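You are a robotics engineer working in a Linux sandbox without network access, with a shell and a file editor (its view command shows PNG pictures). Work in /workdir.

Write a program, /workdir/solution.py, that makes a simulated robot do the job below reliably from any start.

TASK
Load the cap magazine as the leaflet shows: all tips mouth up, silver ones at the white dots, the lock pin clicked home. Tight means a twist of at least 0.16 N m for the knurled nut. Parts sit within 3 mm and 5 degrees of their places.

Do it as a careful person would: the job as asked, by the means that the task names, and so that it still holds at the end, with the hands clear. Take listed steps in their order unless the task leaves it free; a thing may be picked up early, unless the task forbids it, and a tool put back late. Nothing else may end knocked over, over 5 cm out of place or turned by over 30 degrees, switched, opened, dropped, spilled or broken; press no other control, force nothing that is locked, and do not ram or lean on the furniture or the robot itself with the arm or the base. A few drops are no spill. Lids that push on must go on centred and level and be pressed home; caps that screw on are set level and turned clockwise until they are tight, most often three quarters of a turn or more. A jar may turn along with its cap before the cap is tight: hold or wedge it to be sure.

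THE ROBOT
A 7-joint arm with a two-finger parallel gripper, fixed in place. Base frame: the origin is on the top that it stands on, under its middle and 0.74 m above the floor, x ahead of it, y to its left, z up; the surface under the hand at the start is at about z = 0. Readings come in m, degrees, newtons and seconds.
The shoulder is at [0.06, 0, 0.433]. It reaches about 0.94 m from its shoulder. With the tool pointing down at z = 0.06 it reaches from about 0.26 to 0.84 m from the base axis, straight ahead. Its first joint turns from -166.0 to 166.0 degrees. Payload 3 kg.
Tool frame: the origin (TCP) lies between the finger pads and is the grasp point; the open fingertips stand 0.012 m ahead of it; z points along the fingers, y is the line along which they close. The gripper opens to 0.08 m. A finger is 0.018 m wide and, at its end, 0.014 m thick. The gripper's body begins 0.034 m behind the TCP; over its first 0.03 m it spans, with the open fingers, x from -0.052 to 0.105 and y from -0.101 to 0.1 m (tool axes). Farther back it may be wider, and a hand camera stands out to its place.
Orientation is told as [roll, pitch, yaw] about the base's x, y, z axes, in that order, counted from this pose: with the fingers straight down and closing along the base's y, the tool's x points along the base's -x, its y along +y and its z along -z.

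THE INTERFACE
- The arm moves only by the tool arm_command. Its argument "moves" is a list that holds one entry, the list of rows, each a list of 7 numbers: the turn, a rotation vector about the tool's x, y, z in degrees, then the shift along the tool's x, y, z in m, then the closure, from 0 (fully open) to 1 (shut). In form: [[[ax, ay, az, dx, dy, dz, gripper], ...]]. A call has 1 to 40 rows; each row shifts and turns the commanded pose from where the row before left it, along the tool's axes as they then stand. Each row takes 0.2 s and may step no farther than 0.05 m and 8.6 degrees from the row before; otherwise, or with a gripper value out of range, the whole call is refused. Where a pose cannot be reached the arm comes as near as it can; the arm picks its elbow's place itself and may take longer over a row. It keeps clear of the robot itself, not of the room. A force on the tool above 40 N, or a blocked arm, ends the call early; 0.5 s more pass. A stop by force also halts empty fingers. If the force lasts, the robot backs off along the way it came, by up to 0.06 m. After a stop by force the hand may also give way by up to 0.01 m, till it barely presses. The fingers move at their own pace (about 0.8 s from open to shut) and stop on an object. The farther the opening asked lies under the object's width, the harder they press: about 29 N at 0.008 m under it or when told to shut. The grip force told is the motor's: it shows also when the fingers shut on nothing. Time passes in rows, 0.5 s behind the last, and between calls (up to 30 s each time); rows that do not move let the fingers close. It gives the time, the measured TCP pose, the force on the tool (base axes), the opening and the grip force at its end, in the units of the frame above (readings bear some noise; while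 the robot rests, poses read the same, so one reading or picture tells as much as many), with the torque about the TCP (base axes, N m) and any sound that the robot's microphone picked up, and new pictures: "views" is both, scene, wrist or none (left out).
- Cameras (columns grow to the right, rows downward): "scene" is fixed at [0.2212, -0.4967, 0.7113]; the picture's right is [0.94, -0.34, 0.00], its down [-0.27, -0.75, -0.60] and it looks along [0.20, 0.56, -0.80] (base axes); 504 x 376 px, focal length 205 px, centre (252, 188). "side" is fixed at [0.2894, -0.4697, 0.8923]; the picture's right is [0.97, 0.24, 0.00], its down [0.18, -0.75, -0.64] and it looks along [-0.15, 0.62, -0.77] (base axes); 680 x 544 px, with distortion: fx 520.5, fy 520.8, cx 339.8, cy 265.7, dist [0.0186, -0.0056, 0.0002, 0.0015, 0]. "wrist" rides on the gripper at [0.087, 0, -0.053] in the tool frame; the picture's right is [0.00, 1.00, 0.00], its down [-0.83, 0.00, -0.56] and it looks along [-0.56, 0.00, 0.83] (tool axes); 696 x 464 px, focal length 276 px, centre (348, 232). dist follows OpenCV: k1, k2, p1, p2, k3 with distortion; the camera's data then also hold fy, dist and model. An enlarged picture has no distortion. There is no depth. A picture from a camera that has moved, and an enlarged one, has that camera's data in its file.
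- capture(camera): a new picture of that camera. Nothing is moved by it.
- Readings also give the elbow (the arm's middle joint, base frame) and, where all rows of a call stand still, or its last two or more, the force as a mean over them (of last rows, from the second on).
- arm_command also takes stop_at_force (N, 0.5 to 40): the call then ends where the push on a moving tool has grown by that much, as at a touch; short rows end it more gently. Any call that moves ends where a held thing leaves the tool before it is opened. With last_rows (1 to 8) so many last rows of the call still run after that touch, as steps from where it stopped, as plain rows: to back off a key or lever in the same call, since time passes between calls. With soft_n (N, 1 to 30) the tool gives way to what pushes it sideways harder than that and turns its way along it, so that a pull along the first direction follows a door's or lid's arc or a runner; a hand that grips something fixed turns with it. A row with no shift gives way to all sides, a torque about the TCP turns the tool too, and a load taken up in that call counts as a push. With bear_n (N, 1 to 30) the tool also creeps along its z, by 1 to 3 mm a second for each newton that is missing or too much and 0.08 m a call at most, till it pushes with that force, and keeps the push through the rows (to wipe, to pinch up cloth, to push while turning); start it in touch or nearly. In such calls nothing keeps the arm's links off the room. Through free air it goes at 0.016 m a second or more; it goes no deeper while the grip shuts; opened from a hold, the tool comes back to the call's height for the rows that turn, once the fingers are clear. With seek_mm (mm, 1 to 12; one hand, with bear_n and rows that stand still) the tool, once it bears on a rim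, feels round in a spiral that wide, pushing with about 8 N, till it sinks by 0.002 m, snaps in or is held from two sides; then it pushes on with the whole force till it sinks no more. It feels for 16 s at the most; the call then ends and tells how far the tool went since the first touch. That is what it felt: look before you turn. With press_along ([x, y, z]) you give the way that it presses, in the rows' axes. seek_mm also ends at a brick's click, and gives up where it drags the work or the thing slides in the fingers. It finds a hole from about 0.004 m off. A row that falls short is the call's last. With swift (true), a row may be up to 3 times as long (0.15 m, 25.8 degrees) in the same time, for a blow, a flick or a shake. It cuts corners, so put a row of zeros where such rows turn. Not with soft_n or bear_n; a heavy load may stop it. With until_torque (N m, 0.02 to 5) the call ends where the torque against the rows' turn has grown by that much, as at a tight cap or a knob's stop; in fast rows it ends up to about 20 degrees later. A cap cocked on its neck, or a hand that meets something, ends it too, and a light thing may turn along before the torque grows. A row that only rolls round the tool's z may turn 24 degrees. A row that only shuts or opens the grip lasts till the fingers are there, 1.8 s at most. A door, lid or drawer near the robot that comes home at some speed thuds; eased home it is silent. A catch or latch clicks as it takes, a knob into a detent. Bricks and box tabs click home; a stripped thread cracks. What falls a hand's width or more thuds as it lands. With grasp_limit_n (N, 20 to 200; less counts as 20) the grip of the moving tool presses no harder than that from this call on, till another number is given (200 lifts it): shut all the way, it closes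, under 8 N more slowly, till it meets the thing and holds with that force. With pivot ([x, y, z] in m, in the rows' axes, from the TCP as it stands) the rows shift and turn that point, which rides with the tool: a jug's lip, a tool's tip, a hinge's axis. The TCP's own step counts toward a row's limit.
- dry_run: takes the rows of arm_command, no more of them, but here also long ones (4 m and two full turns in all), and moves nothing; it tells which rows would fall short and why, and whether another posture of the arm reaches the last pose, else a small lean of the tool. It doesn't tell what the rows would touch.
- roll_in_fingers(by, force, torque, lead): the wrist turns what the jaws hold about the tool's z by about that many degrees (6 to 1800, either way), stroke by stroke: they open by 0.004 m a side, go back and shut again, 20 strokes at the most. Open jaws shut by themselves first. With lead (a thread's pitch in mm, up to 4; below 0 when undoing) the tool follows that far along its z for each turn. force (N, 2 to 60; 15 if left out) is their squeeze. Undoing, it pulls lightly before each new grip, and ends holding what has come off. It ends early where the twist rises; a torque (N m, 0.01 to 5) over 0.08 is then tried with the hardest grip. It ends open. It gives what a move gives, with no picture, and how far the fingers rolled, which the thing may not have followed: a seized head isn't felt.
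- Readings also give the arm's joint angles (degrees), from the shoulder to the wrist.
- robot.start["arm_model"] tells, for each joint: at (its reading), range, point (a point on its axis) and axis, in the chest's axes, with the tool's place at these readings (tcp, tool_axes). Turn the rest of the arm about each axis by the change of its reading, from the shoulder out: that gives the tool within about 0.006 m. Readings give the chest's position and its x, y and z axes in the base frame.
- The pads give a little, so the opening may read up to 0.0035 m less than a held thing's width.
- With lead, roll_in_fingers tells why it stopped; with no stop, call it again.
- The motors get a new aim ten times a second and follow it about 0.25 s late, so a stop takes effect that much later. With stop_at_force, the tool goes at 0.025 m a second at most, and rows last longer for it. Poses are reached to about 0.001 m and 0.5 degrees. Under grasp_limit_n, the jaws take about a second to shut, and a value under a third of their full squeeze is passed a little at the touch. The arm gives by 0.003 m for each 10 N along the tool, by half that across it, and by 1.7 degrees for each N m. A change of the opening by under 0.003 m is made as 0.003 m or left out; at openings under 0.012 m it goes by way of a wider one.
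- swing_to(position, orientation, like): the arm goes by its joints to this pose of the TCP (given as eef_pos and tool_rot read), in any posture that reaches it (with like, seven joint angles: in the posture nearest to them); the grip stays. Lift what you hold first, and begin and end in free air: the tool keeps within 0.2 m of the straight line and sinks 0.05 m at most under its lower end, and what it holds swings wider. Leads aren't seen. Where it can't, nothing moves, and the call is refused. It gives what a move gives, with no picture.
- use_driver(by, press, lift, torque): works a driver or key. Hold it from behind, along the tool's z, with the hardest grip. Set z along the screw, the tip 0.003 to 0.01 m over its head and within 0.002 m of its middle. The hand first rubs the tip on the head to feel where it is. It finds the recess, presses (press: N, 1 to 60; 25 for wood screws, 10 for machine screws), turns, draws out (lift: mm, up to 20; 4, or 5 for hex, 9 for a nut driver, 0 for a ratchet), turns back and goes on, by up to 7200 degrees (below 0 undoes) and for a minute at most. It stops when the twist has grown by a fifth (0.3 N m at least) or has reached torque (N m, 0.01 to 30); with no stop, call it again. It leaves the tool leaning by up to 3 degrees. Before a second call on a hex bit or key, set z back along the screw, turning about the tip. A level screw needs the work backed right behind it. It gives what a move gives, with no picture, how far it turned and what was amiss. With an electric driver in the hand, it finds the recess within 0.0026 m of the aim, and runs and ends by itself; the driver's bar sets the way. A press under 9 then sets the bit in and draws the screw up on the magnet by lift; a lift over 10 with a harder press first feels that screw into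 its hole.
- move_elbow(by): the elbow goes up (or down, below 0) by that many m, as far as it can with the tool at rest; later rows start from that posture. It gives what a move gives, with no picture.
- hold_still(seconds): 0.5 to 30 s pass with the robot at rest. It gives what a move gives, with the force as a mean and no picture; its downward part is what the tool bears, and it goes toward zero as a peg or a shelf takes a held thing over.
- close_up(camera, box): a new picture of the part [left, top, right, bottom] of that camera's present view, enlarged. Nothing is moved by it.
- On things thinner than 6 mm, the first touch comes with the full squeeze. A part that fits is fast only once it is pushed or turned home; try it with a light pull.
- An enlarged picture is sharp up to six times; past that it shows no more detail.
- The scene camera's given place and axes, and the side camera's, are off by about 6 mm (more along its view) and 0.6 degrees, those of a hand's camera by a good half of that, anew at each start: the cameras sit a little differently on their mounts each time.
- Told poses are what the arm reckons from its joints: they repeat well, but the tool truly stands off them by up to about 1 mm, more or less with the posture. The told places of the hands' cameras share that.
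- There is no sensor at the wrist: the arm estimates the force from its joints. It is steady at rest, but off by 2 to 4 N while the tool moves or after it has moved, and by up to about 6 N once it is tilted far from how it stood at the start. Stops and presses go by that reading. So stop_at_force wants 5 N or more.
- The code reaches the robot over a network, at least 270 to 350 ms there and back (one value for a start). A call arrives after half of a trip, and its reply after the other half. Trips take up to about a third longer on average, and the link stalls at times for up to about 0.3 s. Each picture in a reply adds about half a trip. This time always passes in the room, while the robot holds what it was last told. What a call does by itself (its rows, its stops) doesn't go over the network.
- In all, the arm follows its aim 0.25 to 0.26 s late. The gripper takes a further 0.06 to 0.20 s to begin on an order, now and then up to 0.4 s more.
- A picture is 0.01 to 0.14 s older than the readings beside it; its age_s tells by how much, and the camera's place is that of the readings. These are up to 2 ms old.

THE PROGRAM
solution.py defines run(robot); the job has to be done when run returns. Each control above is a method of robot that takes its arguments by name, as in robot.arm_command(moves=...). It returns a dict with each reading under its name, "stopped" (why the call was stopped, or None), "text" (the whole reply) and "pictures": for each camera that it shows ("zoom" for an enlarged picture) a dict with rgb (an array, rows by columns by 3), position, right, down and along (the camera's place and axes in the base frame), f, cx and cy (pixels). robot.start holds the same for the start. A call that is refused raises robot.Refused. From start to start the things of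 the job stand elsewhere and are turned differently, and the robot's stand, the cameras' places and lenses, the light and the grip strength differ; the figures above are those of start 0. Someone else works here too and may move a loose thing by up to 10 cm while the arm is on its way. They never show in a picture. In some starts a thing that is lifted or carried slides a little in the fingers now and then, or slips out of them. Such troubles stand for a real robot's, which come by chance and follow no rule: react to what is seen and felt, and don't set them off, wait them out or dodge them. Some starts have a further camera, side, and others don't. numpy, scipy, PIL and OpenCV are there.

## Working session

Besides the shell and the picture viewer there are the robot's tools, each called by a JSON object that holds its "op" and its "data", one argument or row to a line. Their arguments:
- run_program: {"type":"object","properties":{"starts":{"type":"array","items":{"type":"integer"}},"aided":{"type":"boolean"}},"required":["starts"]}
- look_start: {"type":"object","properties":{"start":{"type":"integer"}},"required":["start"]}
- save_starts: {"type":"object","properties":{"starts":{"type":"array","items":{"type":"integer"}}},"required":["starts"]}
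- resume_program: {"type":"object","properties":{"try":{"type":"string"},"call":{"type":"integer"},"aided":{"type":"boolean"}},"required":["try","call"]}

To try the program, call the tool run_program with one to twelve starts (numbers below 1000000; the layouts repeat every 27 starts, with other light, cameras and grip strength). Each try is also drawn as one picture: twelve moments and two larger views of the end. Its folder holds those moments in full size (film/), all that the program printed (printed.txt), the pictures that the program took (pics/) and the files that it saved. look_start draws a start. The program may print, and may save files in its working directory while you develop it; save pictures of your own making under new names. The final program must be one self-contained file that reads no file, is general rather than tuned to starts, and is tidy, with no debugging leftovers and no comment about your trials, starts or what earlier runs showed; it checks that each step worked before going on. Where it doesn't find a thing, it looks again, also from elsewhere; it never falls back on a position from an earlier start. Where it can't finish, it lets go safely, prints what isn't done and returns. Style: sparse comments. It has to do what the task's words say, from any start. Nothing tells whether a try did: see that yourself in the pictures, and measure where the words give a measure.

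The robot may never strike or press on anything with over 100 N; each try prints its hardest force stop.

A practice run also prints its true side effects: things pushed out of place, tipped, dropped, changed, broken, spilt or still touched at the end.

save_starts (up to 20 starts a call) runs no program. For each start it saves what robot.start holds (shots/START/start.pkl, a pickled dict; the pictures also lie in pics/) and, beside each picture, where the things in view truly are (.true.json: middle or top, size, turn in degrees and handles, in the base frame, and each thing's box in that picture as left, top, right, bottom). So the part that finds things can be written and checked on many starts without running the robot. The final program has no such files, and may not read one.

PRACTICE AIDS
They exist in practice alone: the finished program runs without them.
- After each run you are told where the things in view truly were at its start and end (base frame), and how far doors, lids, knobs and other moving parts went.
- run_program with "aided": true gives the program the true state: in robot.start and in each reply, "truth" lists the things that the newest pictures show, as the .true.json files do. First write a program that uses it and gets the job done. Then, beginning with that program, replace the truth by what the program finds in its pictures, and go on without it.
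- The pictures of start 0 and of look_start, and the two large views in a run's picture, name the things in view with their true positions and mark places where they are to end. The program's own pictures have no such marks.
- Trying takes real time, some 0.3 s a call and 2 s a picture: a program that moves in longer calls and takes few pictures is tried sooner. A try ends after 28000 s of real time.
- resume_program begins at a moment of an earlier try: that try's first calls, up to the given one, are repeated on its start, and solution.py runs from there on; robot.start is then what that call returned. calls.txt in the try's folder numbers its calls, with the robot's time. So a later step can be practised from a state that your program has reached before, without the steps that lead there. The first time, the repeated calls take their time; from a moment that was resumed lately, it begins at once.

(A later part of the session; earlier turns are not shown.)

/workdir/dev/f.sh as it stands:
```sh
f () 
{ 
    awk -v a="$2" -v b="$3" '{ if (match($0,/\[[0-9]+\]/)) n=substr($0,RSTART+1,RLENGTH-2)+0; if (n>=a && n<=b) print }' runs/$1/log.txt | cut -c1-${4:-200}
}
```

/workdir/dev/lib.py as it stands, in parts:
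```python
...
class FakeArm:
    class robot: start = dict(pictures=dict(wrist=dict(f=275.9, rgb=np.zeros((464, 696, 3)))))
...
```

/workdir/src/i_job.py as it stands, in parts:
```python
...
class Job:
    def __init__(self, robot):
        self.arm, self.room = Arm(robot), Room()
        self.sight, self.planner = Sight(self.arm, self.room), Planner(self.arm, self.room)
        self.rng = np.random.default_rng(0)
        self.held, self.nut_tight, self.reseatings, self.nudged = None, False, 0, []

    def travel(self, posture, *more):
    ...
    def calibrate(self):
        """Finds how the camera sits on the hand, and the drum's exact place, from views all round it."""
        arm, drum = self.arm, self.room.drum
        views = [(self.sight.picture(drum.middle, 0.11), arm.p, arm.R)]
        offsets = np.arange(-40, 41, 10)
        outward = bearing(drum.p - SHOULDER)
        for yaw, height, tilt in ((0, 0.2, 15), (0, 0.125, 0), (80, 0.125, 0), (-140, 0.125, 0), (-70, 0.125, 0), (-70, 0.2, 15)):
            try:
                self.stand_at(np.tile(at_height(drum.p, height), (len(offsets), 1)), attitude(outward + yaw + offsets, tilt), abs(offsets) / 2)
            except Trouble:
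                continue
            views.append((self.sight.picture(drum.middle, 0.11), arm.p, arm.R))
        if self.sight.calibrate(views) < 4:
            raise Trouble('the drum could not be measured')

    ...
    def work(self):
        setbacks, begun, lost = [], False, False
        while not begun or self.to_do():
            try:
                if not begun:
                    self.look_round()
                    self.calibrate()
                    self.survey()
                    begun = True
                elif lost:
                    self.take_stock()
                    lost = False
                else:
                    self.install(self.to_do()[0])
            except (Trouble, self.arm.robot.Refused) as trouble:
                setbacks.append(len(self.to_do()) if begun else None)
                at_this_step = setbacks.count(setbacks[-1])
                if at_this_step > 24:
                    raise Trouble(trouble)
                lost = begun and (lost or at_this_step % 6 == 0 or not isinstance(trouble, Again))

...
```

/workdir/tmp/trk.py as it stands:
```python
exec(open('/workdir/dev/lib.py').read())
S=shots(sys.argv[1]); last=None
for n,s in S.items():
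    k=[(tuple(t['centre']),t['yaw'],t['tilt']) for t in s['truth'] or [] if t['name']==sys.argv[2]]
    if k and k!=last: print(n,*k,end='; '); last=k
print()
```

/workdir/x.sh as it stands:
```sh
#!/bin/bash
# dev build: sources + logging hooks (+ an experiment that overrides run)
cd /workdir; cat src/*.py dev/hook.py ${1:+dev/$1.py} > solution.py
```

```bash
cd /workdir && . dev/f.sh; f 046_start67 217 241 260; python3 tmp/trk.py 046_start67 "silver tip" | head -30
```

```text
install[217] t290.7 real164 silver tip[227.7, 200.3, 26.0]
take[217] t290.7 real165 silver tip[100.5, -140.9, 0.0] 
grasp[217] t290.7 real165 silver tip[100.5, -140.9, 0.0] 
  come[218] to [100.5, -143.3, 26.2] yaw-90 tilt42 cost119 way [-42.4, -42.4, 35.0] q [-46.  29. -32. 159.  31.  44. -23.]
  fit[225] silver tip pitch0 q0.84 [100.7, -140.9, 0.0] yaw0.0 tint [ 0.01  0.37 -0.02] | silver tip d0.3 yaw-80.0 tilt0 z0.0
  fit[227] silver tip pitch0 q0.00 [101.5, -132.9, 0.0] yaw0.0 tint [ 0.21  0.52 -0.02] | silver tip d86.5 yaw-75.0 tilt90 z-0.001
  TROUBLE in grasp[239]: the silver tip was not gripped well
  TROUBLE in take[239]: the silver tip was not gripped well
  TROUBLE in install[239]: the silver tip was not gripped well
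take_stock[239] t324.6 real175
inspect[241] t327.2 real176
4 ((0.24, -0.1, 0.016), -90.0, 0) ((0.187, -0.212, 0.012), 74.0, 0) ((0.423, -0.027, 0.012), 28.0, 0); 56 ((0.101, -0.141, 0.012), -80.0, 0) ((0.24, -0.1, 0.016), -90.0, 0) ((0.187, -0.212, 0.012), 74.0, 0) ((0.423, -0.027, 0.012), 28.0, 0); 123 ((0.101, -0.141, 0.012), -80.0, 0) ((0.24, -0.1, 0.016), -90.0, 0) ((0.187, -0.212, 0.012), 74.0, 0) ((0.422, -0.027, 0.076), 28.0, 0); 128 ((0.101, -0.141, 0.012), -80.0, 0) ((0.24, -0.1, 0.016), -90.0, 0) ((0.187, -0.212, 0.012), 74.0, 0) ((0.289, 0.155, 0.11), -152.0, 1); 131 ((0.101, -0.141, 0.012), -80.0, 0) ((0.24, -0.1, 0.016), -90.0, 0) ((0.187, -0.212, 0.012), 74.0, 0) ((0.289, 0.155, 0.075), -152.0, 1); 143 ((0.101, -0.141, 0.012), -80.0, 0) ((0.24, -0.1, 0.016), -90.0, 0) ((0.187, -0.212, 0.012), 74.0, 0) ((0.289, 0.156, 0.038), -152.0, 0); 163 ((0.101, -0.141, 0.012), -80.0, 0) ((0.24, -0.1, 0.08), -90.0, 2) ((0.187, -0.212, 0.012), 74.0, 0) ((0.289, 0.156, 0.038), -152.0, 0); 167 ((0.101, -0.141, 0.012), -80.0, 0) ((0.312, 0.228, 0.109), -60.0, 1) ((0.187, -0.212, 0.012), 74.0, 0) ((0.289, 0.156, 0.038), -152.0, 0); 170 ((0.101, -0.141, 0.012), -80.0, 0) ((0.312, 0.228, 0.074), -60.0, 1) ((0.187, -0.212, 0.012), 74.0, 0) ((0.289, 0.156, 0.038), -152.0, 0); 182 ((0.101, -0.141, 0.012), -80.0, 0) ((0.312, 0.228, 0.038), -60.0, 0) ((0.187, -0.212, 0.012), 74.0, 0) ((0.289, 0.156, 0.038), -152.0, 0); 201 ((0.101, -0.141, 0.012), -80.0, 0) ((0.312, 0.228, 0.038), -60.0, 0) ((0.187, -0.212, 0.077), 73.0, 1) ((0.289, 0.156, 0.038), -152.0, 0); 206 ((0.101, -0.141, 0.012), -80.0, 0) ((0.312, 0.228, 0.038), -60.0, 0) ((0.289, 0.244, 0.11), 103.0, 2) ((0.289, 0.156, 0.038), -152.0, 0); 209 ((0.101, -0.141, 0.012), -80.0, 0) ((0.312, 0.228, 0.038), -60.0, 0) ((0.289, 0.245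, 0.075), 103.0, 2) ((0.289, 0.156, 0.038), -152.0, 0); 216 ((0.101, -0.141, 0.012), -80.0, 0) ((0.312, 0.228, 0.038), -60.0, 0) ((0.289, 0.245, 0.038), 103.0, 0) ((0.289, 0.156, 0.038), -152.0, 0); 227 ((0.02, -0.162, 0.008), -75.0, 90) ((0.312, 0.228, 0.038), -60.0, 0) ((0.289, 0.245, 0.038), 103.0, 0) ((0.289, 0.156, 0.038), -152.0, 0); 257 ((0.312, 0.228, 0.038), -60.0, 0) ((0.289, 0.245, 0.038), 103.0, 0) ((0.289, 0.156, 0.038), -152.0, 0); 276 ((0.02, -0.162, 0.008), -75.0, 90) ((0.312, 0.228, 0.038), -60.0, 0) ((0.289, 0.245, 0.038), 103.0, 0) ((0.289, 0.156, 0.038), -152.0, 0); 300 ((-0.022, -0.203, 0.073), -83.0, 88) ((0.312, 0.228, 0.038), -60.0, 0) ((0.289, 0.245, 0.038), 103.0, 0) ((0.289, 0.156, 0.038), -152.0, 0); 307 ((0.168, -0.31, 0.049), -10.0, 88) ((0.312, 0.228, 0.038), -60.0, 0) ((0.289, 0.245, 0.038), 103.0, 0) ((0.289, 0.156, 0.038), -152.0, 0); 323 ((0.187, -0.317, 0.008), 169.0, 90) ((0.312, 0.228, 0.038), -60.0, 0) ((0.289, 0.245, 0.038), 103.0, 0) ((0.289, 0.156, 0.038), -152.0, 0); 343 ((0.312, 0.228, 0.038), -60.0, 0) ((0.289, 0.245, 0.038), 103.0, 0) ((0.289, 0.156, 0.038), -152.0, 0); 355 ((0.187, -0.317, 0.008), 169.0, 90) ((0.312, 0.228, 0.038), -60.0, 0) ((0.289, 0.245, 0.038), 103.0, 0) ((0.289, 0.156, 0.038), -152.0, 0); 392 ((0.185, -0.316, 0.072), 177.0, 90) ((0.312, 0.228, 0.038), -60.0, 0) ((0.289, 0.245, 0.038), 103.0, 0) ((0.289, 0.156, 0.038), -152.0, 0); 399 ((0.228, 0.2, 0.117), -114.0, 1) ((0.312, 0.228, 0.038), -60.0, 0) ((0.289, 0.245, 0.038), 103.0, 0) ((0.289, 0.156, 0.038), -152.0, 0); 402 ((0.227, 0.199, 0.082), -114.0, 1) ((0.312, 0.228, 0.038), -60.0, 0) ((0.289, 0.245, 0.038), 103.0, 0) ((0.289, 0.156, 0.038), -152.0, 0); 409 ((0.227, 0.2, 0.038), -113.0, 0) ((0.312, 0.228, 0.038), -60.0, 0) ((0.289, 0.245, 0.038), 103.0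, 0) ((0.289, 0.156, 0.038), -152.0, 0); 457 ((0.228, 0.2, 0.038), -112.0, 0) ((0.313, 0.228, 0.038), -60.0, 0) ((0.289, 0.245, 0.038), 103.0, 0) ((0.29, 0.155, 0.038), -152.0, 0); 
```

```bash
cd /workdir && python3 - <<'E'
def sub(f,a,b):
    s=open(f).read(); assert s.count(a)==1,(f,a,s.count(a)); open(f,'w').write(s.replace(a,b))
j='src/i_job.py'
sub(j,"except (Trouble, self.arm.robot.Refused) as trouble:","except self.mishaps as trouble:")
sub(j,"""        self.held, self.nut_tight, self.reseatings, self.nudged = None, False, 0, []
""","""        self.mishaps = Trouble, ValueError, robot.Refused
        self.held, self.nut_tight, self.reseatings, self.nudged = None, False, 0, []
""")
sub(j,"""            except Trouble:
                if self.held:
                    arm.feel""","""            except self.mishaps:
                if self.held:
                    arm.feel""")
E
cat > dev/unused.py <<'E'
import ast,re,glob,collections
s=''.join(open(f).read() for f in sorted(glob.glob('/workdir/src/*.py')))
t=ast.parse(s); used=collections.Counter()
for n in ast.walk(t):
    if isinstance(n,ast.Name) and isinstance(n.ctx,ast.Load): used[n.id]+=1
    if isinstance(n,ast.Attribute) and isinstance(n.ctx,ast.Load): used[n.attr]+=1
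for n in ast.walk(t):
    if isinstance(n,(ast.FunctionDef,ast.ClassDef)) and not used[n.name] and not n.name.startswith('__'): print('unused def',n.name)
    if isinstance(n,ast.Attribute) and isinstance(n.ctx,ast.Store) and not used[n.attr]: print('unused attr',n.attr)
    if isinstance(n,ast.alias) and not used[n.asname or n.name]: print('unused import',n.name)
    if isinstance(n,ast.FunctionDef):
        loads={m.id for m in ast.walk(n) if isinstance(m,ast.Name) and isinstance(m.ctx,ast.Load)}
        for m in ast.walk(n):
            if isinstance(m,ast.Name) and isinstance(m.ctx,ast.Store) and m.id not in loads and m.id!='_': print('unused local',n.name,m.id)
        for a in n.args.args:
            if a.arg not in loads and a.arg!='self': print('unused arg',n.name,a.arg)
for n in t.body:
    if isinstance(n,ast.Assign):
        for m in ast.walk(n):
            if isinstance(m,ast.Name) and isinstance(m.ctx,ast.Store) and not used[m.id]: print('unused global',m.id)
print(len(s.split('\n')),'lines; longest',max(map(len,s.split('\n'))))
E
python3 dev/unused.py; ./x.sh
```

```text
unused def run
unused local table stats
1887 lines; longest 143
```

{"op": "run_program", "data": {
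  "starts": [81,83,85,86,87,88,89,90,91,93],
  "aided": true
}}

```text
start 81: the program ran to its end; ended at 1379 s after 840 calls; force stops 0; side effects: none; picture: runs/047_start81/film.png
truly, at the start (base frame, m): pocket wheel middle [0.132, 0.306, 0.013], turned -45.0 degrees; copper tip middle [0.204, 0.45, 0.012], turned 34.0 degrees; copper tip middle [0.319, 0.648, 0.012], turned -71.0 degrees; copper tip middle [0.264, 0.512, 0.016], turned -94.0 degrees; copper tip middle [0.266, 0.552, 0.016], turned -94.0 degrees; copper tip middle [0.303, 0.509, 0.016], turned -94.0 degrees; copper tip middle [0.215, 0.664, 0.012], turned 104.0 degrees; silver tip middle [0.158, -0.121, 0.012], turned 87.0 degrees; silver tip middle [0.113, -0.149, 0.012], turned 6.0 degrees; silver tip middle [0.224, -0.204, 0.012], turned 5.0 degrees; silver tip middle [0.419, -0.07, 0.012], turned -32.0 degrees; drum cover middle [0.237, 0.005, 0.009], turned -160.0 degrees; knurled nut middle [0.466, 0.049, 0.008], turned 4.0 degrees; lock pin middle [0.375, 0.044, 0.008], turned 65.0 degrees; leaflet middle [0.523, 0.333, 0.133], turned -71.0 degrees; copper tip block middle [0.265, 0.532, 0.008], turned -94.0 degrees
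truly, at the end (base frame, m): pocket wheel middle [0.275, 0.2, 0.039], turned -89.0 degrees; copper tip middle [0.313, 0.172, 0.038], turned -16.0 degrees; copper tip middle [0.237, 0.172, 0.038], turned -20.0 degrees; copper tip middle [0.322, 0.2, 0.038], turned 136.0 degrees; copper tip middle [0.26, 0.245, 0.038], turned 147.0 degrees; copper tip middle [0.237, 0.226, 0.038], turned 156.0 degrees; copper tip middle [0.26, 0.155, 0.038], turned -159.0 degrees; silver tip middle [0.228, 0.199, 0.038], turned 167.0 degrees; silver tip middle [0.289, 0.244, 0.038], turned -165.0 degrees; silver tip middle [0.313, 0.228, 0.038], turned 65.0 degrees; silver tip middle [0.29, 0.155, 0.038], turned 168.0 degrees; drum cover middle [0.275, 0.186, 0.06], turned -90.0 degrees; knurled nut middle [0.275, 0.2, 0.077], turned 145.0 degrees; lock pin middle [0.275, 0.12, 0.054], turned 41.0 degrees; pin block middle [0.359, -0.005, 0.011], turned -77.0 degrees; coated tip block middle [0.26, -0.12, 0.008], turned -90.0 degrees

start 83: the program ran to its end; ended at 7817 s after 4091 calls; force stops 0; side effects: none; picture: runs/047_start83/film.png
truly, at the start (base frame, m): pocket wheel middle [0.317, 0.459, 0.013], turned -29.0 degrees; copper tip middle [0.116, 0.525, 0.012], turned 22.0 degrees; copper tip middle [0.311, 0.79, 0.012], turned 56.0 degrees; copper tip middle [0.26, 0.6, 0.016], turned -90.0 degrees; copper tip middle [0.321, 0.673, 0.012], turned -55.0 degrees; copper tip middle [0.388, 0.62, 0.012], turned -59.0 degrees; copper tip middle [0.321, 0.724, 0.012], turned 123.0 degrees; silver tip middle [0.251, -0.144, 0.012], turned 155.0 degrees; silver tip middle [0.159, -0.07, 0.012], turned -164.0 degrees; silver tip middle [0.32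, -0.047, 0.012], turned -122.0 degrees; silver tip middle [0.366, 0.006, 0.012], turned -102.0 degrees; drum cover middle [0.237, 0.105, 0.009], turned -160.0 degrees; knurled nut middle [0.488, 0.537, 0.008], turned 36.0 degrees; lock pin middle [0.39, 0.204, 0.008], turned 56.0 degrees
truly, at the end (base frame, m): pocket wheel middle [0.275, 0.3, 0.039], turned -91.0 degrees; copper tip middle [0.433, 0.243, 0.008], turned -6.0 degrees; copper tip middle [0.26, 0.255, 0.038], turned 141.0 degrees; copper tip middle [0.323, 0.3, 0.038], turned -20.0 degrees; copper tip middle [0.238, 0.329, 0.038], turned -35.0 degrees; copper tip middle [0.261, 0.345, 0.038], turned -10.0 degrees; copper tip middle [0.237, 0.274, 0.038], turned -47.0 degrees; silver tip middle [0.29, 0.345, 0.038], turned 66.0 degrees; silver tip middle [0.313, 0.327, 0.038], turned 168.0 degrees; silver tip middle [0.289, 0.255, 0.038], turned 0.0 degrees; drum cover middle [0.237, 0.105, 0.009], turned -160.0 degrees; knurled nut middle [0.488, 0.537, 0.008], turned 36.0 degrees; lock pin middle [0.392, 0.202, 0.008], turned -35.0 degrees; coated tip block middle [0.205, -0.048, 0.008], turned -89.0 degrees
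Stopped: no copper tip can be taken. Still to be fitted: copper tip, cover, nut, pin. The nut is not tightened.

start 85: the program ran to its end; ended at 1269 s after 751 calls; force stops 0; side effects: none; picture: runs/047_start85/film.png
truly, at the start (base frame, m): pocket wheel middle [0.515, 0.301, 0.013], turned 117.0 degrees; copper tip middle [0.56, 0.414, 0.012], turned -113.0 degrees; copper tip middle [0.636, 0.337, 0.012], turned 40.0 degrees; copper tip middle [0.662, 0.265, 0.012], turned 112.0 degrees; copper tip middle [0.733, 0.188, 0.016], turned -159.0 degrees; copper tip middle [0.71, 0.136, 0.016], turned -159.0 degrees; copper tip middle [0.759, 0.265, 0.012], turned 161.0 degrees; silver tip middle [0.204, -0.041, 0.012], turned 69.0 degrees; silver tip middle [0.24, -0.099, 0.016], turned -135.0 degrees; silver tip middle [0.225, -0.237, 0.012], turned 132.0 degrees; silver tip middle [0.269, -0.127, 0.016], turned -135.0 degrees; drum cover middle [0.267, 0.044, 0.009], turned 129.0 degrees; knurled nut middle [0.651, 0.498, 0.008], turned -160.0 degrees; lock pin middle [0.521, -0.091, 0.008], turned 160.0 degrees
truly, at the end (base frame, m): pocket wheel middle [0.477, 0.088, 0.039], turned -136.0 degrees; copper tip middle [0.435, 0.068, 0.038], turned 31.0 degrees; copper tip middle [0.471, 0.135, 0.038], turned 80.0 degrees; copper tip middle [0.51, 0.054, 0.038], turned 172.0 degrees; copper tip middle [0.5, 0.13, 0.038], turned 131.0 degrees; copper tip middle [0.484, 0.042, 0.038], turned 171.0 degrees; copper tip middle [0.432, 0.097, 0.038], turned -160.0 degrees; silver tip middle [0.445, 0.122, 0.038], turned -139.0 degrees; silver tip middle [0.52, 0.108, 0.038], turned 95.0 degrees; silver tip middle [0.455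, 0.047, 0.038], turned 131.0 degrees; silver tip middle [0.524, 0.08, 0.038], turned 55.0 degrees; drum cover middle [0.468, 0.078, 0.06], turned -135.0 degrees; knurled nut middle [0.477, 0.088, 0.077], turned 175.0 degrees; lock pin middle [0.421, 0.032, 0.054], turned -40.0 degrees; pin block middle [0.417, -0.092, 0.011], turned -135.0 degrees; coated tip block middle [0.24, -0.127, 0.008], turned -135.0 degrees

start 86: the program ran to its end; ended at 1065 s after 660 calls; force stops 0; side effects: none; picture: runs/047_start86/film.png
truly, at the start (base frame, m): pocket wheel middle [0.29, 0.481, 0.013], turned -147.0 degrees; copper tip middle [0.14, 0.566, 0.012], turned 143.0 degrees; copper tip middle [0.074, 0.606, 0.012], turned -144.0 degrees; copper tip middle [0.26, 0.6, 0.016], turned -90.0 degrees; copper tip middle [0.424, 0.534, 0.012], turned 68.0 degrees; copper tip middle [0.428, 0.603, 0.012], turned 46.0 degrees; copper tip middle [0.491, 0.576, 0.012], turned -66.0 degrees; silver tip middle [0.174, -0.01, 0.012], turned 104.0 degrees; silver tip middle [0.322, -0.016, 0.012], turned -92.0 degrees; silver tip middle [0.364, -0.041, 0.012], turned 74.0 degrees; silver tip middle [0.421, -0.003, 0.012], turned 74.0 degrees; drum cover middle [0.237, 0.105, 0.009], turned -160.0 degrees; knurled nut middle [0.383, 0.314, 0.008], turned -29.0 degrees; lock pin middle [0.361, 0.069, 0.008], turned 82.0 degrees; leaflet middle [0.558, 0.248, 0.133], turned -96.0 degrees; pin block middle [0.36, 0.13, 0.011], turned -90.0 degrees
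truly, at the end (base frame, m): pocket wheel middle [0.275, 0.3, 0.039], turned -90.0 degrees; copper tip middle [0.313, 0.272, 0.038], turned -97.0 degrees; copper tip middle [0.26, 0.345, 0.038], turned -124.0 degrees; copper tip middle [0.322, 0.3, 0.038], turned 171.0 degrees; copper tip middle [0.237, 0.327, 0.038], turned 8.0 degrees; copper tip middle [0.237, 0.272, 0.038], turned 57.0 degrees; copper tip middle [0.261, 0.255, 0.038], turned 15.0 degrees; silver tip middle [0.228, 0.3, 0.038], turned -126.0 degrees; silver tip middle [0.289, 0.344, 0.038], turned -173.0 degrees; silver tip middle [0.313, 0.327, 0.038], turned 64.0 degrees; silver tip middle [0.289, 0.255, 0.038], turned 103.0 degrees; drum cover middle [0.275, 0.286, 0.06], turned -90.0 degrees; knurled nut middle [0.275, 0.3, 0.077], turned -17.0 degrees; lock pin middle [0.275, 0.22, 0.054], turned -8.0 degrees; pin block middle [0.36, 0.13, 0.011], turned -90.0 degrees; leaflet middle [0.558, 0.248, 0.133], turned -96.0 degrees

start 87: the program ran to its end; ended at 1142 s after 672 calls; force stops 0; side effects: none; picture: runs/047_start87/film.png
truly, at the start (base frame, m): pocket wheel middle [0.036, 0.325, 0.013], turned -84.0 degrees; copper tip middle [0.046, 0.509, 0.012], turned -120.0 degrees; copper tip middle [0.086, 0.57, 0.012], turned -16.0 degrees; copper tip middle [0.198, 0.526, 0.012], turned 131.0 degrees; copper tip middle [0.225, 0.706, 0.012], turned 174.0 degrees; copper tip middle [0.373, 0.591, 0.016], turned -74.0 degrees; copper tip middle [0.426, 0.615, 0.012], turned 105.0 degrees; silver tip middle [0.373, 0.008, 0.012], turned 119.0 degrees; silver tip middle [0.2, -0.036, 0.016], turned -87.0 degrees; drum cover middle [0.235, 0.105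, 0.009], turned -162.0 degrees; knurled nut middle [0.423, 0.24, 0.008], turned 167.0 degrees; lock pin middle [0.385, 0.187, 0.008], turned -129.0 degrees; leaflet middle [0.579, 0.325, 0.133], turned -87.0 degrees; pin block middle [0.36, 0.13, 0.011], turned -90.0 degrees
truly, at the end (base frame, m): pocket wheel middle [0.275, 0.3, 0.039], turned -91.0 degrees; copper tip middle [0.322, 0.299, 0.038], turned -81.0 degrees; copper tip middle [0.262, 0.345, 0.038], turned 23.0 degrees; copper tip middle [0.313, 0.272, 0.038], turned 80.0 degrees; copper tip middle [0.237, 0.274, 0.038], turned -6.0 degrees; copper tip middle [0.238, 0.329, 0.038], turned 7.0 degrees; copper tip middle [0.26, 0.256, 0.038], turned 76.0 degrees; silver tip middle [0.29, 0.345, 0.038], turned 24.0 degrees; silver tip middle [0.228, 0.301, 0.038], turned 44.0 degrees; silver tip middle [0.289, 0.256, 0.038], turned -151.0 degrees; silver tip middle [0.314, 0.327, 0.038], turned -27.0 degrees; drum cover middle [0.275, 0.286, 0.06], turned -90.0 degrees; knurled nut middle [0.275, 0.3, 0.077], turned -175.0 degrees; lock pin middle [0.275, 0.22, 0.054], turned -9.0 degrees; pin block middle [0.36, 0.13, 0.011], turned -90.0 degrees; leaflet middle [0.579, 0.325, 0.133], turned -87.0 degrees

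start 88: the program ran to its end; ended at 1221 s after 732 calls; force stops 0; side effects: none; picture: runs/047_start88/film.png
truly, at the start (base frame, m): pocket wheel middle [0.411, 0.338, 0.013], turned -165.0 degrees; copper tip middle [0.656, 0.191, 0.016], turned -170.0 degrees; copper tip middle [0.796, 0.288, 0.012], turned -114.0 degrees; copper tip middle [0.663, 0.152, 0.016], turned -170.0 degrees; copper tip middle [0.844, 0.296, 0.012], turned -55.0 degrees; copper tip middle [0.584, 0.217, 0.012], turned -160.0 degrees; copper tip middle [0.779, 0.188, 0.012], turned -30.0 degrees; silver tip middle [0.291, -0.207, 0.012], turned -57.0 degrees; silver tip middle [0.24, -0.099, 0.016], turned -135.0 degrees; silver tip middle [0.244, -0.291, 0.012], turned -110.0 degrees; silver tip middle [0.386, -0.213, 0.012], turned -82.0 degrees; drum cover middle [0.313, -0.022, 0.009], turned 155.0 degrees; knurled nut middle [0.616, 0.358, 0.008], turned -14.0 degrees; lock pin middle [0.494, -0.121, 0.008], turned 12.0 degrees; copper tip block middle [0.682, 0.156, 0.008], turned -170.0 degrees; pin block middle [0.417, -0.092, 0.011], turned -135.0 degrees
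truly, at the end (base frame, m): pocket wheel middle [0.477, 0.089, 0.039], turned -135.0 degrees; copper tip middle [0.499, 0.13, 0.038], turned -119.0 degrees; copper tip middle [0.431, 0.096, 0.038], turned -105.0 degrees; copper tip middle [0.51, 0.055, 0.038], turned -82.0 degrees; copper tip middle [0.435, 0.068, 0.038], turned -131.0 degrees; copper tip middle [0.484, 0.042, 0.038], turned 162.0 degrees; copper tip middle [0.47, 0.135, 0.038], turned 44.0 degrees; silver tip middle [0.519, 0.11, 0.038], turned 56.0 degrees; silver tip middle [0.444, 0.122, 0.038], turned -179.0 degrees; silver tip middle [0.524, 0.081, 0.038], turned -78.0 degrees; silver tip middle [0.455, 0.047, 0.038], turned -54.0 degrees; drum cover middle [0.467, 0.079, 0.06], turned -135.0 degrees; knurled nut middle [0.477, 0.088, 0.077], turned -29.0 degrees; lock pin middle [0.421, 0.032, 0.054], turned -55.0 degrees; pin block middle [0.417, -0.092, 0.011], turned -135.0 degrees; coated tip block middle [0.24, -0.127, 0.008], turned -135.0 degrees

start 89: the program ran to its end; ended at 1619 s after 1037 calls; force stops 1, the hardest at 40 N; side effects: none; picture: runs/047_start89/film.png
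truly, at the start (base frame, m): pocket wheel middle [0.116, 0.371, 0.013], turned -36.0 degrees; copper tip middle [0.09, 0.506, 0.012], turned 175.0 degrees; copper tip middle [0.17, 0.491, 0.012], turned -105.0 degrees; copper tip middle [0.274, 0.496, 0.016], turned -93.0 degrees; copper tip middle [0.138, 0.622, 0.012], turned -138.0 degrees; copper tip middle [0.314, 0.494, 0.016], turned -93.0 degrees; copper tip middle [0.316, 0.534, 0.016], turned -93.0 degrees; silver tip middle [0.276, -0.176, 0.012], turned -86.0 degrees; silver tip middle [0.159, -0.105, 0.012], turned -133.0 degrees; silver tip middle [0.376, -0.182, 0.012], turned 31.0 degrees; silver tip middle [0.372, -0.087, 0.012], turned -79.0 degrees; drum cover middle [0.218, 0.008, 0.009], turned -159.0 degrees; knurled nut middle [0.395, 0.515, 0.008], turned 53.0 degrees; lock pin middle [0.408, 0.12, 0.008], turned -126.0 degrees; copper tip block middle [0.275, 0.516, 0.008], turned -93.0 degrees; leaflet middle [0.565, 0.129, 0.133], turned -95.0 degrees
truly, at the end (base frame, m): pocket wheel middle [0.275, 0.2, 0.039], turned -89.0 degrees; copper tip middle [0.236, 0.226, 0.038], turned 105.0 degrees; copper tip middle [0.26, 0.244, 0.038], turned 66.0 degrees; copper tip middle [0.322, 0.2, 0.038], turned 160.0 degrees; copper tip middle [0.261, 0.154, 0.038], turned -48.0 degrees; copper tip middle [0.313, 0.172, 0.038], turned 36.0 degrees; copper tip middle [0.237, 0.171, 0.038], turned -124.0 degrees; silver tip middle [0.228, 0.199, 0.038], turned 133.0 degrees; silver tip middle [0.289, 0.245, 0.038], turned -14.0 degrees; silver tip middle [0.29, 0.155, 0.038], turned 151.0 degrees; silver tip middle [0.313, 0.228, 0.038], turned -19.0 degrees; drum cover middle [0.275,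 0.186, 0.06], turned -90.0 degrees; knurled nut middle [0.275, 0.2, 0.077], turned -52.0 degrees; lock pin middle [0.275, 0.12, 0.054], turned 5.0 degrees; pin block middle [0.36, 0.03, 0.011], turned -90.0 degrees; leaflet middle [0.565, 0.13, 0.133], turned -95.0 degrees

start 90: the program ran to its end; ended at 17483 s after 10167 calls; force stops 0; side effects: none; picture: runs/047_start90/film.png
truly, at the start (base frame, m): pocket wheel middle [0.391, 0.517, 0.013], turned -91.0 degrees; copper tip middle [0.071, 0.503, 0.012], turned -36.0 degrees; copper tip middle [0.286, 0.753, 0.012], turned -56.0 degrees; copper tip middle [0.252, 0.607, 0.016], turned -88.0 degrees; copper tip middle [0.175, 0.723, 0.012], turned -18.0 degrees; copper tip middle [0.292, 0.608, 0.016], turned -88.0 degrees; copper tip middle [0.236, 0.502, 0.012], turned 101.0 degrees; silver tip middle [0.37, 0.041, 0.012], turned -4.0 degrees; silver tip middle [0.19, -0.006, 0.016], turned -111.0 degrees; silver tip middle [0.251, -0.111, 0.012], turned 154.0 degrees; silver tip middle [0.309, -0.046, 0.012], turned 52.0 degrees; drum cover middle [0.237, 0.105, 0.009], turned -160.0 degrees; knurled nut middle [0.098, 0.582, 0.008], turned -39.0 degrees; lock pin middle [0.428, 0.066, 0.008], turned -27.0 degrees; pin block middle [0.36, 0.13, 0.011], turned -90.0 degrees; copper tip block middle [0.251, 0.627, 0.008], turned -88.0 degrees
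truly, at the end (base frame, m): pocket wheel middle [0.275, 0.3, 0.039], turned -101.0 degrees; copper tip middle [0.071, 0.503, 0.012], turned -36.0 degrees; copper tip middle [0.286, 0.753, 0.012], turned -56.0 degrees; copper tip middle [0.252, 0.607, 0.016], turned -88.0 degrees; copper tip middle [0.175, 0.723, 0.012], turned -18.0 degrees; copper tip middle [0.292, 0.608, 0.016], turned -88.0 degrees; copper tip middle [0.236, 0.502, 0.012], turned 101.0 degrees; silver tip middle [0.229, 0.308, 0.038], turned 33.0 degrees; silver tip middle [0.349, 0.5, 0.012], turned 35.0 degrees; silver tip middle [0.317, 0.32, 0.038], turned 141.0 degrees; silver tip middle [0.525, -0.076, 0.012], turned -80.0 degrees; drum cover middle [0.237, 0.105, 0.009], turned -160.0 degrees; knurled nut middle [0.098, 0.582, 0.008], turned -39.0 degrees; lock pin middle [0.428, 0.066, 0.008], turned -27.0 degrees; pin block middle [0.36, 0.13, 0.011], turned -90.0 degrees; copper tip block middle [0.251, 0.627, 0.008], turned -88.0 degrees
Stopped: the copper tip is no longer where it was. Still to be fitted: silver tip, silver tip, silver tip, copper tip, copper tip, copper tip, copper tip, copper tip, copper tip, cover, nut, pin. The nut is not tightened.

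start 91: the program ran to its end; ended at 1473 s after 914 calls; force stops 0; side effects: none; picture: runs/047_start91/film.png
truly, at the start (base frame, m): pocket wheel middle [0.561, 0.282, 0.013], turned -46.0 degrees; copper tip middle [0.569, 0.479, 0.012], turned 84.0 degrees; copper tip middle [0.709, 0.5, 0.012], turned -173.0 degrees; copper tip middle [0.707, 0.304, 0.016], turned -159.0 degrees; copper tip middle [0.699, 0.457, 0.012], turned -40.0 degrees; copper tip middle [0.721, 0.267, 0.016], turned -159.0 degrees; copper tip middle [0.788, 0.238, 0.012], turned -102.0 degrees; silver tip middle [0.154, -0.218, 0.012], turned -47.0 degrees; silver tip middle [0.179, -0.082, 0.016], turned -135.0 degrees; silver tip middle [0.318, -0.128, 0.012], turned 3.0 degrees; silver tip middle [0.282, -0.178, 0.012], turned -43.0 degrees; drum cover middle [0.276, -0.005, 0.009], turned 136.0 degrees; knurled nut middle [0.702, 0.128, 0.008], turned -119.0 degrees; lock pin middle [0.55, -0.115, 0.008], turned 68.0 degrees; pin block middle [0.417, -0.092, 0.011], turned -135.0 degrees; leaflet middle [0.704, -0.152, 0.133], turned -133.0 degrees
truly, at the end (base frame, m): pocket wheel middle [0.477, 0.089, 0.039], turned -135.0 degrees; copper tip middle [0.51, 0.055, 0.038], turned 134.0 degrees; copper tip middle [0.435, 0.068, 0.038], turned 86.0 degrees; copper tip middle [0.499, 0.13, 0.038], turned -119.0 degrees; copper tip middle [0.431, 0.097, 0.038], turned -78.0 degrees; copper tip middle [0.484, 0.042, 0.038], turned -169.0 degrees; copper tip middle [0.47, 0.135, 0.038], turned -31.0 degrees; silver tip middle [0.519, 0.11, 0.038], turned -107.0 degrees; silver tip middle [0.444, 0.122, 0.038], turned 100.0 degrees; silver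 tip middle [0.455, 0.047, 0.038], turned 134.0 degrees; silver tip middle [0.524, 0.081, 0.038], turned -44.0 degrees; drum cover middle [0.468, 0.079, 0.06], turned -135.0 degrees; knurled nut middle [0.477, 0.088, 0.077], turned -117.0 degrees; lock pin middle [0.421, 0.032, 0.054], turned -70.0 degrees; pin block middle [0.417, -0.092, 0.011], turned -135.0 degrees; leaflet middle [0.704, -0.152, 0.133], turned -133.0 degrees

start 93: the program ran to its end; ended at 7172 s after 3836 calls; force stops 0; side effects: none; picture: runs/047_start93/film.png
truly, at the start (base frame, m): pocket wheel middle [0.063, 0.444, 0.013], turned 157.0 degrees; copper tip middle [0.022, 0.551, 0.012], turned 9.0 degrees; copper tip middle [0.097, 0.561, 0.012], turned -118.0 degrees; copper tip middle [0.181, 0.545, 0.012], turned -180.0 degrees; copper tip middle [0.26, 0.64, 0.016], turned -90.0 degrees; copper tip middle [0.3, 0.6, 0.016], turned -90.0 degrees; copper tip middle [0.393, 0.67, 0.012], turned 133.0 degrees; silver tip middle [0.18, -0.022, 0.012], turned 56.0 degrees; silver tip middle [0.24, 0.0, 0.016], turned -90.0 degrees; silver tip middle [0.339, -0.136, 0.012], turned -37.0 degrees; silver tip middle [0.349, 0.083, 0.012], turned 31.0 degrees; drum cover middle [0.223, 0.113, 0.009], turned -161.0 degrees; knurled nut middle [0.236, 0.723, 0.008], turned 55.0 degrees; lock pin middle [0.422, 0.121, 0.008], turned -157.0 degrees; copper tip block middle [0.26, 0.62, 0.008], turned -90.0 degrees; leaflet middle [0.487, 0.403, 0.133], turned -83.0 degrees
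truly, at the end (base frame, m): pocket wheel middle [0.275, 0.3, 0.039], turned -90.0 degrees; copper tip middle [0.022, 0.551, 0.012], turned 9.0 degrees; copper tip middle [0.097, 0.561, 0.012], turned -118.0 degrees; copper tip middle [0.181, 0.545, 0.012], turned -180.0 degrees; copper tip middle [0.26, 0.64, 0.016], turned -90.0 degrees; copper tip middle [0.3, 0.6, 0.016], turned -90.0 degrees; copper tip middle [0.393, 0.67, 0.012], turned 133.0 degrees; silver tip middle [0.289, 0.345, 0.038], turned -180.0 degrees; silver tip middle [0.289, 0.255, 0.038], turned 102.0 degrees; silver tip middle [0.312, 0.328, 0.038], turned -18.0 degrees; drum cover middle [0.223, 0.113, 0.009], turned -161.0 degrees; knurled nut middle [0.236, 0.723, 0.008], turned 55.0 degrees; lock pin middle [0.422, 0.121, 0.008], turned -157.0 degrees; coated tip block middle [0.26, -0.02, 0.008], turned -90.0 degrees; pin block middle [0.36, 0.13, 0.011], turned -90.0 degrees
Stopped: no silver tip can be taken. Still to be fitted: silver tip, copper tip, copper tip, copper tip, copper tip, copper tip, copper tip, cover, nut, pin. The nut is not tightened.
```

```bash
cd /workdir; python3 dev/sum.py 047_start83 | grep -v "posture is" | cut -c1-190 | head -30; python3 dev/sum.py 047_start93 | grep -v "posture is" | cut -c1-190 | head -24;  python3 dev/sum.py 047_start90 | grep -v "posture is" | cut -c1-190 | head -30
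```

```text
== 047_start83 layout 2 END real 5304
   430 copper tip | hold[449] copper tip moved [-0.7, -0.1, 0.2] turned [ 0.   3.3 -0. ] now [3.4, -0.1, 13.1] q0.79/0.77 gap 14.6
   465 cover | TROUBLE in install[480]: a tip leans in its pocket
   480 copper tip | [491] t703.8 [313.2, 272.7, 119.4] F [0.6, 1.0, -1.5] gap 0.0 stopped in row 6: the held thing left the tool; the commanded pose is now the measured one
   480 copper tip | TROUBLE in take[492]: the copper tip slipped out of the fingers
   480 copper tip | missing ['copper tip'] loose 6 offset [-2.99  0.46 -1.25 -0.55  0.1   0.19] at [86.2, 0.2, -53.5]
   604 copper tip | TROUBLE in grasp[610]: the copper tip is no longer where it was
   604 copper tip | missing ['copper tip'] loose 6 offset [-2.99  0.46 -1.25 -0.55  0.1   0.19] at [86.2, 0.2, -53.5]
   771 copper tip | TROUBLE in install[771]: no copper tip can be taken
   771 copper tip | missing ['copper tip'] loose 6 offset [-2.99  0.46 -1.25 -0.55  0.1   0.19] at [86.2, 0.2, -53.5]
   929 copper tip | TROUBLE in install[929]: no copper tip can be taken
   929 copper tip | missing ['copper tip'] loose 6 offset [-2.99  0.46 -1.25 -0.55  0.1   0.19] at [86.2, 0.2, -53.5]
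   1088 copper tip | TROUBLE in install[1088]: no copper tip can be taken
   1088 copper tip | missing ['copper tip'] loose 6 offset [-2.99  0.46 -1.25 -0.55  0.1   0.19] at [86.2, 0.2, -53.5]
   1244 copper tip | TROUBLE in install[1244]: no copper tip can be taken
   1244 copper tip | missing ['copper tip'] loose 6 offset [-2.99  0.46 -1.25 -0.55  0.1   0.19] at [86.2, 0.2, -53.5]
   1403 copper tip | TROUBLE in install[1403]: no copper tip can be taken
   1403 copper tip | missing ['copper tip'] loose 6 offset [-2.99  0.46 -1.25 -0.55  0.1   0.19] at [86.2, 0.2, -53.5]
   1559 copper tip | TROUBLE in install[1559]: no copper tip can be taken
   1559 copper tip | missing ['copper tip'] loose 6 offset [-2.99  0.46 -1.25 -0.55  0.1   0.19] at [86.2, 0.2, -53.5]
   1718 copper tip | TROUBLE in install[1718]: no copper tip can be taken
   1718 copper tip | missing ['copper tip'] loose 6 offset [-2.99  0.46 -1.25 -0.55  0.1   0.19] at [86.2, 0.2, -53.5]
   1873 copper tip | TROUBLE in install[1873]: no copper tip can be taken
   1873 copper tip | missing ['copper tip'] loose 6 offset [-2.99  0.46 -1.25 -0.55  0.1   0.19] at [86.2, 0.2, -53.5]
   2034 copper tip | TROUBLE in install[2034]: no copper tip can be taken
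   2034 copper tip | missing ['copper tip'] loose 6 offset [-2.99  0.46 -1.25 -0.55  0.1   0.19] at [86.2, 0.2, -53.5]
   2190 copper tip | TROUBLE in install[2190]: no copper tip can be taken
   2190 copper tip | missing ['copper tip'] loose 6 offset [-2.99  0.46 -1.25 -0.55  0.1   0.19] at [86.2, 0.2, -53.5]
   2349 copper tip | TROUBLE in install[2349]: no copper tip can be taken
   2349 copper tip | missing ['copper tip'] loose 6 offset [-2.99  0.46 -1.25 -0.55  0.1   0.19] at [86.2, 0.2, -53.5]
== 047_start93 layout 12 END real 4923
   198 silver tip | TROUBLE in grasp[205]: the silver tip is no longer where it was
   198 silver tip | missing ['silver tip'] loose 12 offset [ 3.9  -0.27 -6.39  0.31  0.02  0.05] at [86.8, 0.2, -53.4]
   370 silver tip | TROUBLE in install[370]: no silver tip can be taken
   370 silver tip | missing ['silver tip'] loose 12 offset [ 3.9  -0.27 -6.39  0.31  0.02  0.05] at [86.8, 0.2, -53.4]
   528 silver tip | TROUBLE in install[528]: no silver tip can be taken
   528 silver tip | missing ['silver tip'] loose 12 offset [ 3.9  -0.27 -6.39  0.31  0.02  0.05] at [86.8, 0.2, -53.4]
   652 silver tip | TROUBLE in grasp[658]: the silver tip is no longer where it was
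   652 silver tip | missing ['silver tip'] loose 12 offset [ 3.9  -0.27 -6.39  0.31  0.02  0.05] at [86.8, 0.2, -53.4]
   735 silver tip | TROUBLE in grasp[741]: the silver tip is no longer where it was
   735 silver tip | missing ['silver tip'] loose 12 offset [ 3.9  -0.27 -6.39  0.31  0.02  0.05] at [86.8, 0.2, -53.4]
   904 silver tip | TROUBLE in install[904]: no silver tip can be taken
   904 silver tip | missing ['silver tip'] loose 12 offset [ 3.9  -0.27 -6.39  0.31  0.02  0.05] at [86.8, 0.2, -53.4]
   1067 silver tip | TROUBLE in install[1067]: no silver tip can be taken
   1067 silver tip | missing ['silver tip'] loose 12 offset [ 3.9  -0.27 -6.39  0.31  0.02  0.05] at [86.8, 0.2, -53.4]
   1226 silver tip | TROUBLE in install[1226]: no silver tip can be taken
   1226 silver tip | missing ['silver tip'] loose 12 offset [ 3.9  -0.27 -6.39  0.31  0.02  0.05] at [86.8, 0.2, -53.4]
   1386 silver tip | TROUBLE in install[1386]: no silver tip can be taken
   1386 silver tip | missing ['silver tip'] loose 12 offset [ 3.9  -0.27 -6.39  0.31  0.02  0.05] at [86.8, 0.2, -53.4]
   1547 silver tip | TROUBLE in install[1547]: no silver tip can be taken
   1547 silver tip | missing ['silver tip'] loose 12 offset [ 3.9  -0.27 -6.39  0.31  0.02  0.05] at [86.8, 0.2, -53.4]
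   1709 silver tip | TROUBLE in install[1709]: no silver tip can be taken
   1709 silver tip | missing ['silver tip'] loose 12 offset [ 3.9  -0.27 -6.39  0.31  0.02  0.05] at [86.8, 0.2, -53.4]
   1831 silver tip | TROUBLE in grasp[1838]: the silver tip is no longer where it was
== 047_start90 layout 9 END real 10546
   56 wheel | TROUBLE in grasp[62]: the wheel is no longer where it was
   149 silver tip | TROUBLE in install[182]: the silver tip is not seen in its place
   149 silver tip | missing ['silver tip'] loose 16 offset [-2.09 -0.62 -5.72  0.06  0.1  -0.19] at [86.8, 0.1, -53.3]
   270 silver tip | TROUBLE in grasp[276]: the copper tip is no longer where it was
   270 silver tip | missing ['silver tip'] loose 16 offset [-2.09 -0.62 -5.72  0.06  0.1  -0.19] at [86.8, 0.1, -53.3]
   437 silver tip | set_down[453] t688.5 real475
   437 silver tip | TROUBLE in install[512]: the silver tip is not seen in its place
   437 silver tip | missing ['silver tip'] loose 16 offset [-2.09 -0.62 -5.72  0.06  0.1  -0.19] at [86.8, 0.1, -53.3]
   687 silver tip | set_down[703] t1126.9 real771
   687 silver tip | TROUBLE in install[760]: the silver tip is not seen in its place
   687 silver tip | missing ['silver tip'] loose 16 offset [-2.09 -0.62 -5.72  0.06  0.1  -0.19] at [86.8, 0.1, -53.3]
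   857 silver tip | set_down[870] t1366.2 real892
   857 silver tip | TROUBLE in install[927]: the silver tip is not seen in its place
   857 silver tip | missing ['silver tip'] loose 16 offset [-2.09 -0.62 -5.72  0.06  0.1  -0.19] at [86.8, 0.1, -53.3]
   1101 silver tip | set_down[1119] t1803.7 real1139
   1212 silver tip | hold[1241] silver tip moved [-0.6, -0.0, 1.0] turned [-0.   3.3  0. ] now [3.8, -0.1, 14.1] q0.81/0.81 gap 14.6
   1254 silver tip | TROUBLE in install[1254]: no silver tip can be taken
   1254 silver tip | missing ['silver tip'] loose 14 offset [-2.09 -0.62 -5.72  0.06  0.1  -0.19] at [86.8, 0.1, -53.3]
   1428 silver tip | set_down[1442] t2346.1 real1453
   1428 silver tip | TROUBLE in install[1497]: the silver tip is not seen in its place
   1428 silver tip | missing ['silver tip'] loose 14 offset [-2.09 -0.62 -5.72  0.06  0.1  -0.19] at [86.8, 0.1, -53.3]
   1672 silver tip | set_down[1690] t2788.5 real1729
   1742 silver tip | TROUBLE in install[1742]: no silver tip can be taken
   1742 silver tip | missing ['silver tip'] loose 14 offset [-2.09 -0.62 -5.72  0.06  0.1  -0.19] at [86.8, 0.1, -53.3]
   1917 silver tip | set_down[1930] t3205.3 real1973
   1978 silver tip | TROUBLE in install[1978]: no silver tip can be taken
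   1978 silver tip | missing ['silver tip'] loose 14 offset [-2.09 -0.62 -5.72  0.06  0.1  -0.19] at [86.8, 0.1, -53.3]
   2155 silver tip | set_down[2169] t3617.4 real2215
   2155 silver tip | TROUBLE in install[2216]: the silver tip is not seen in its place
```

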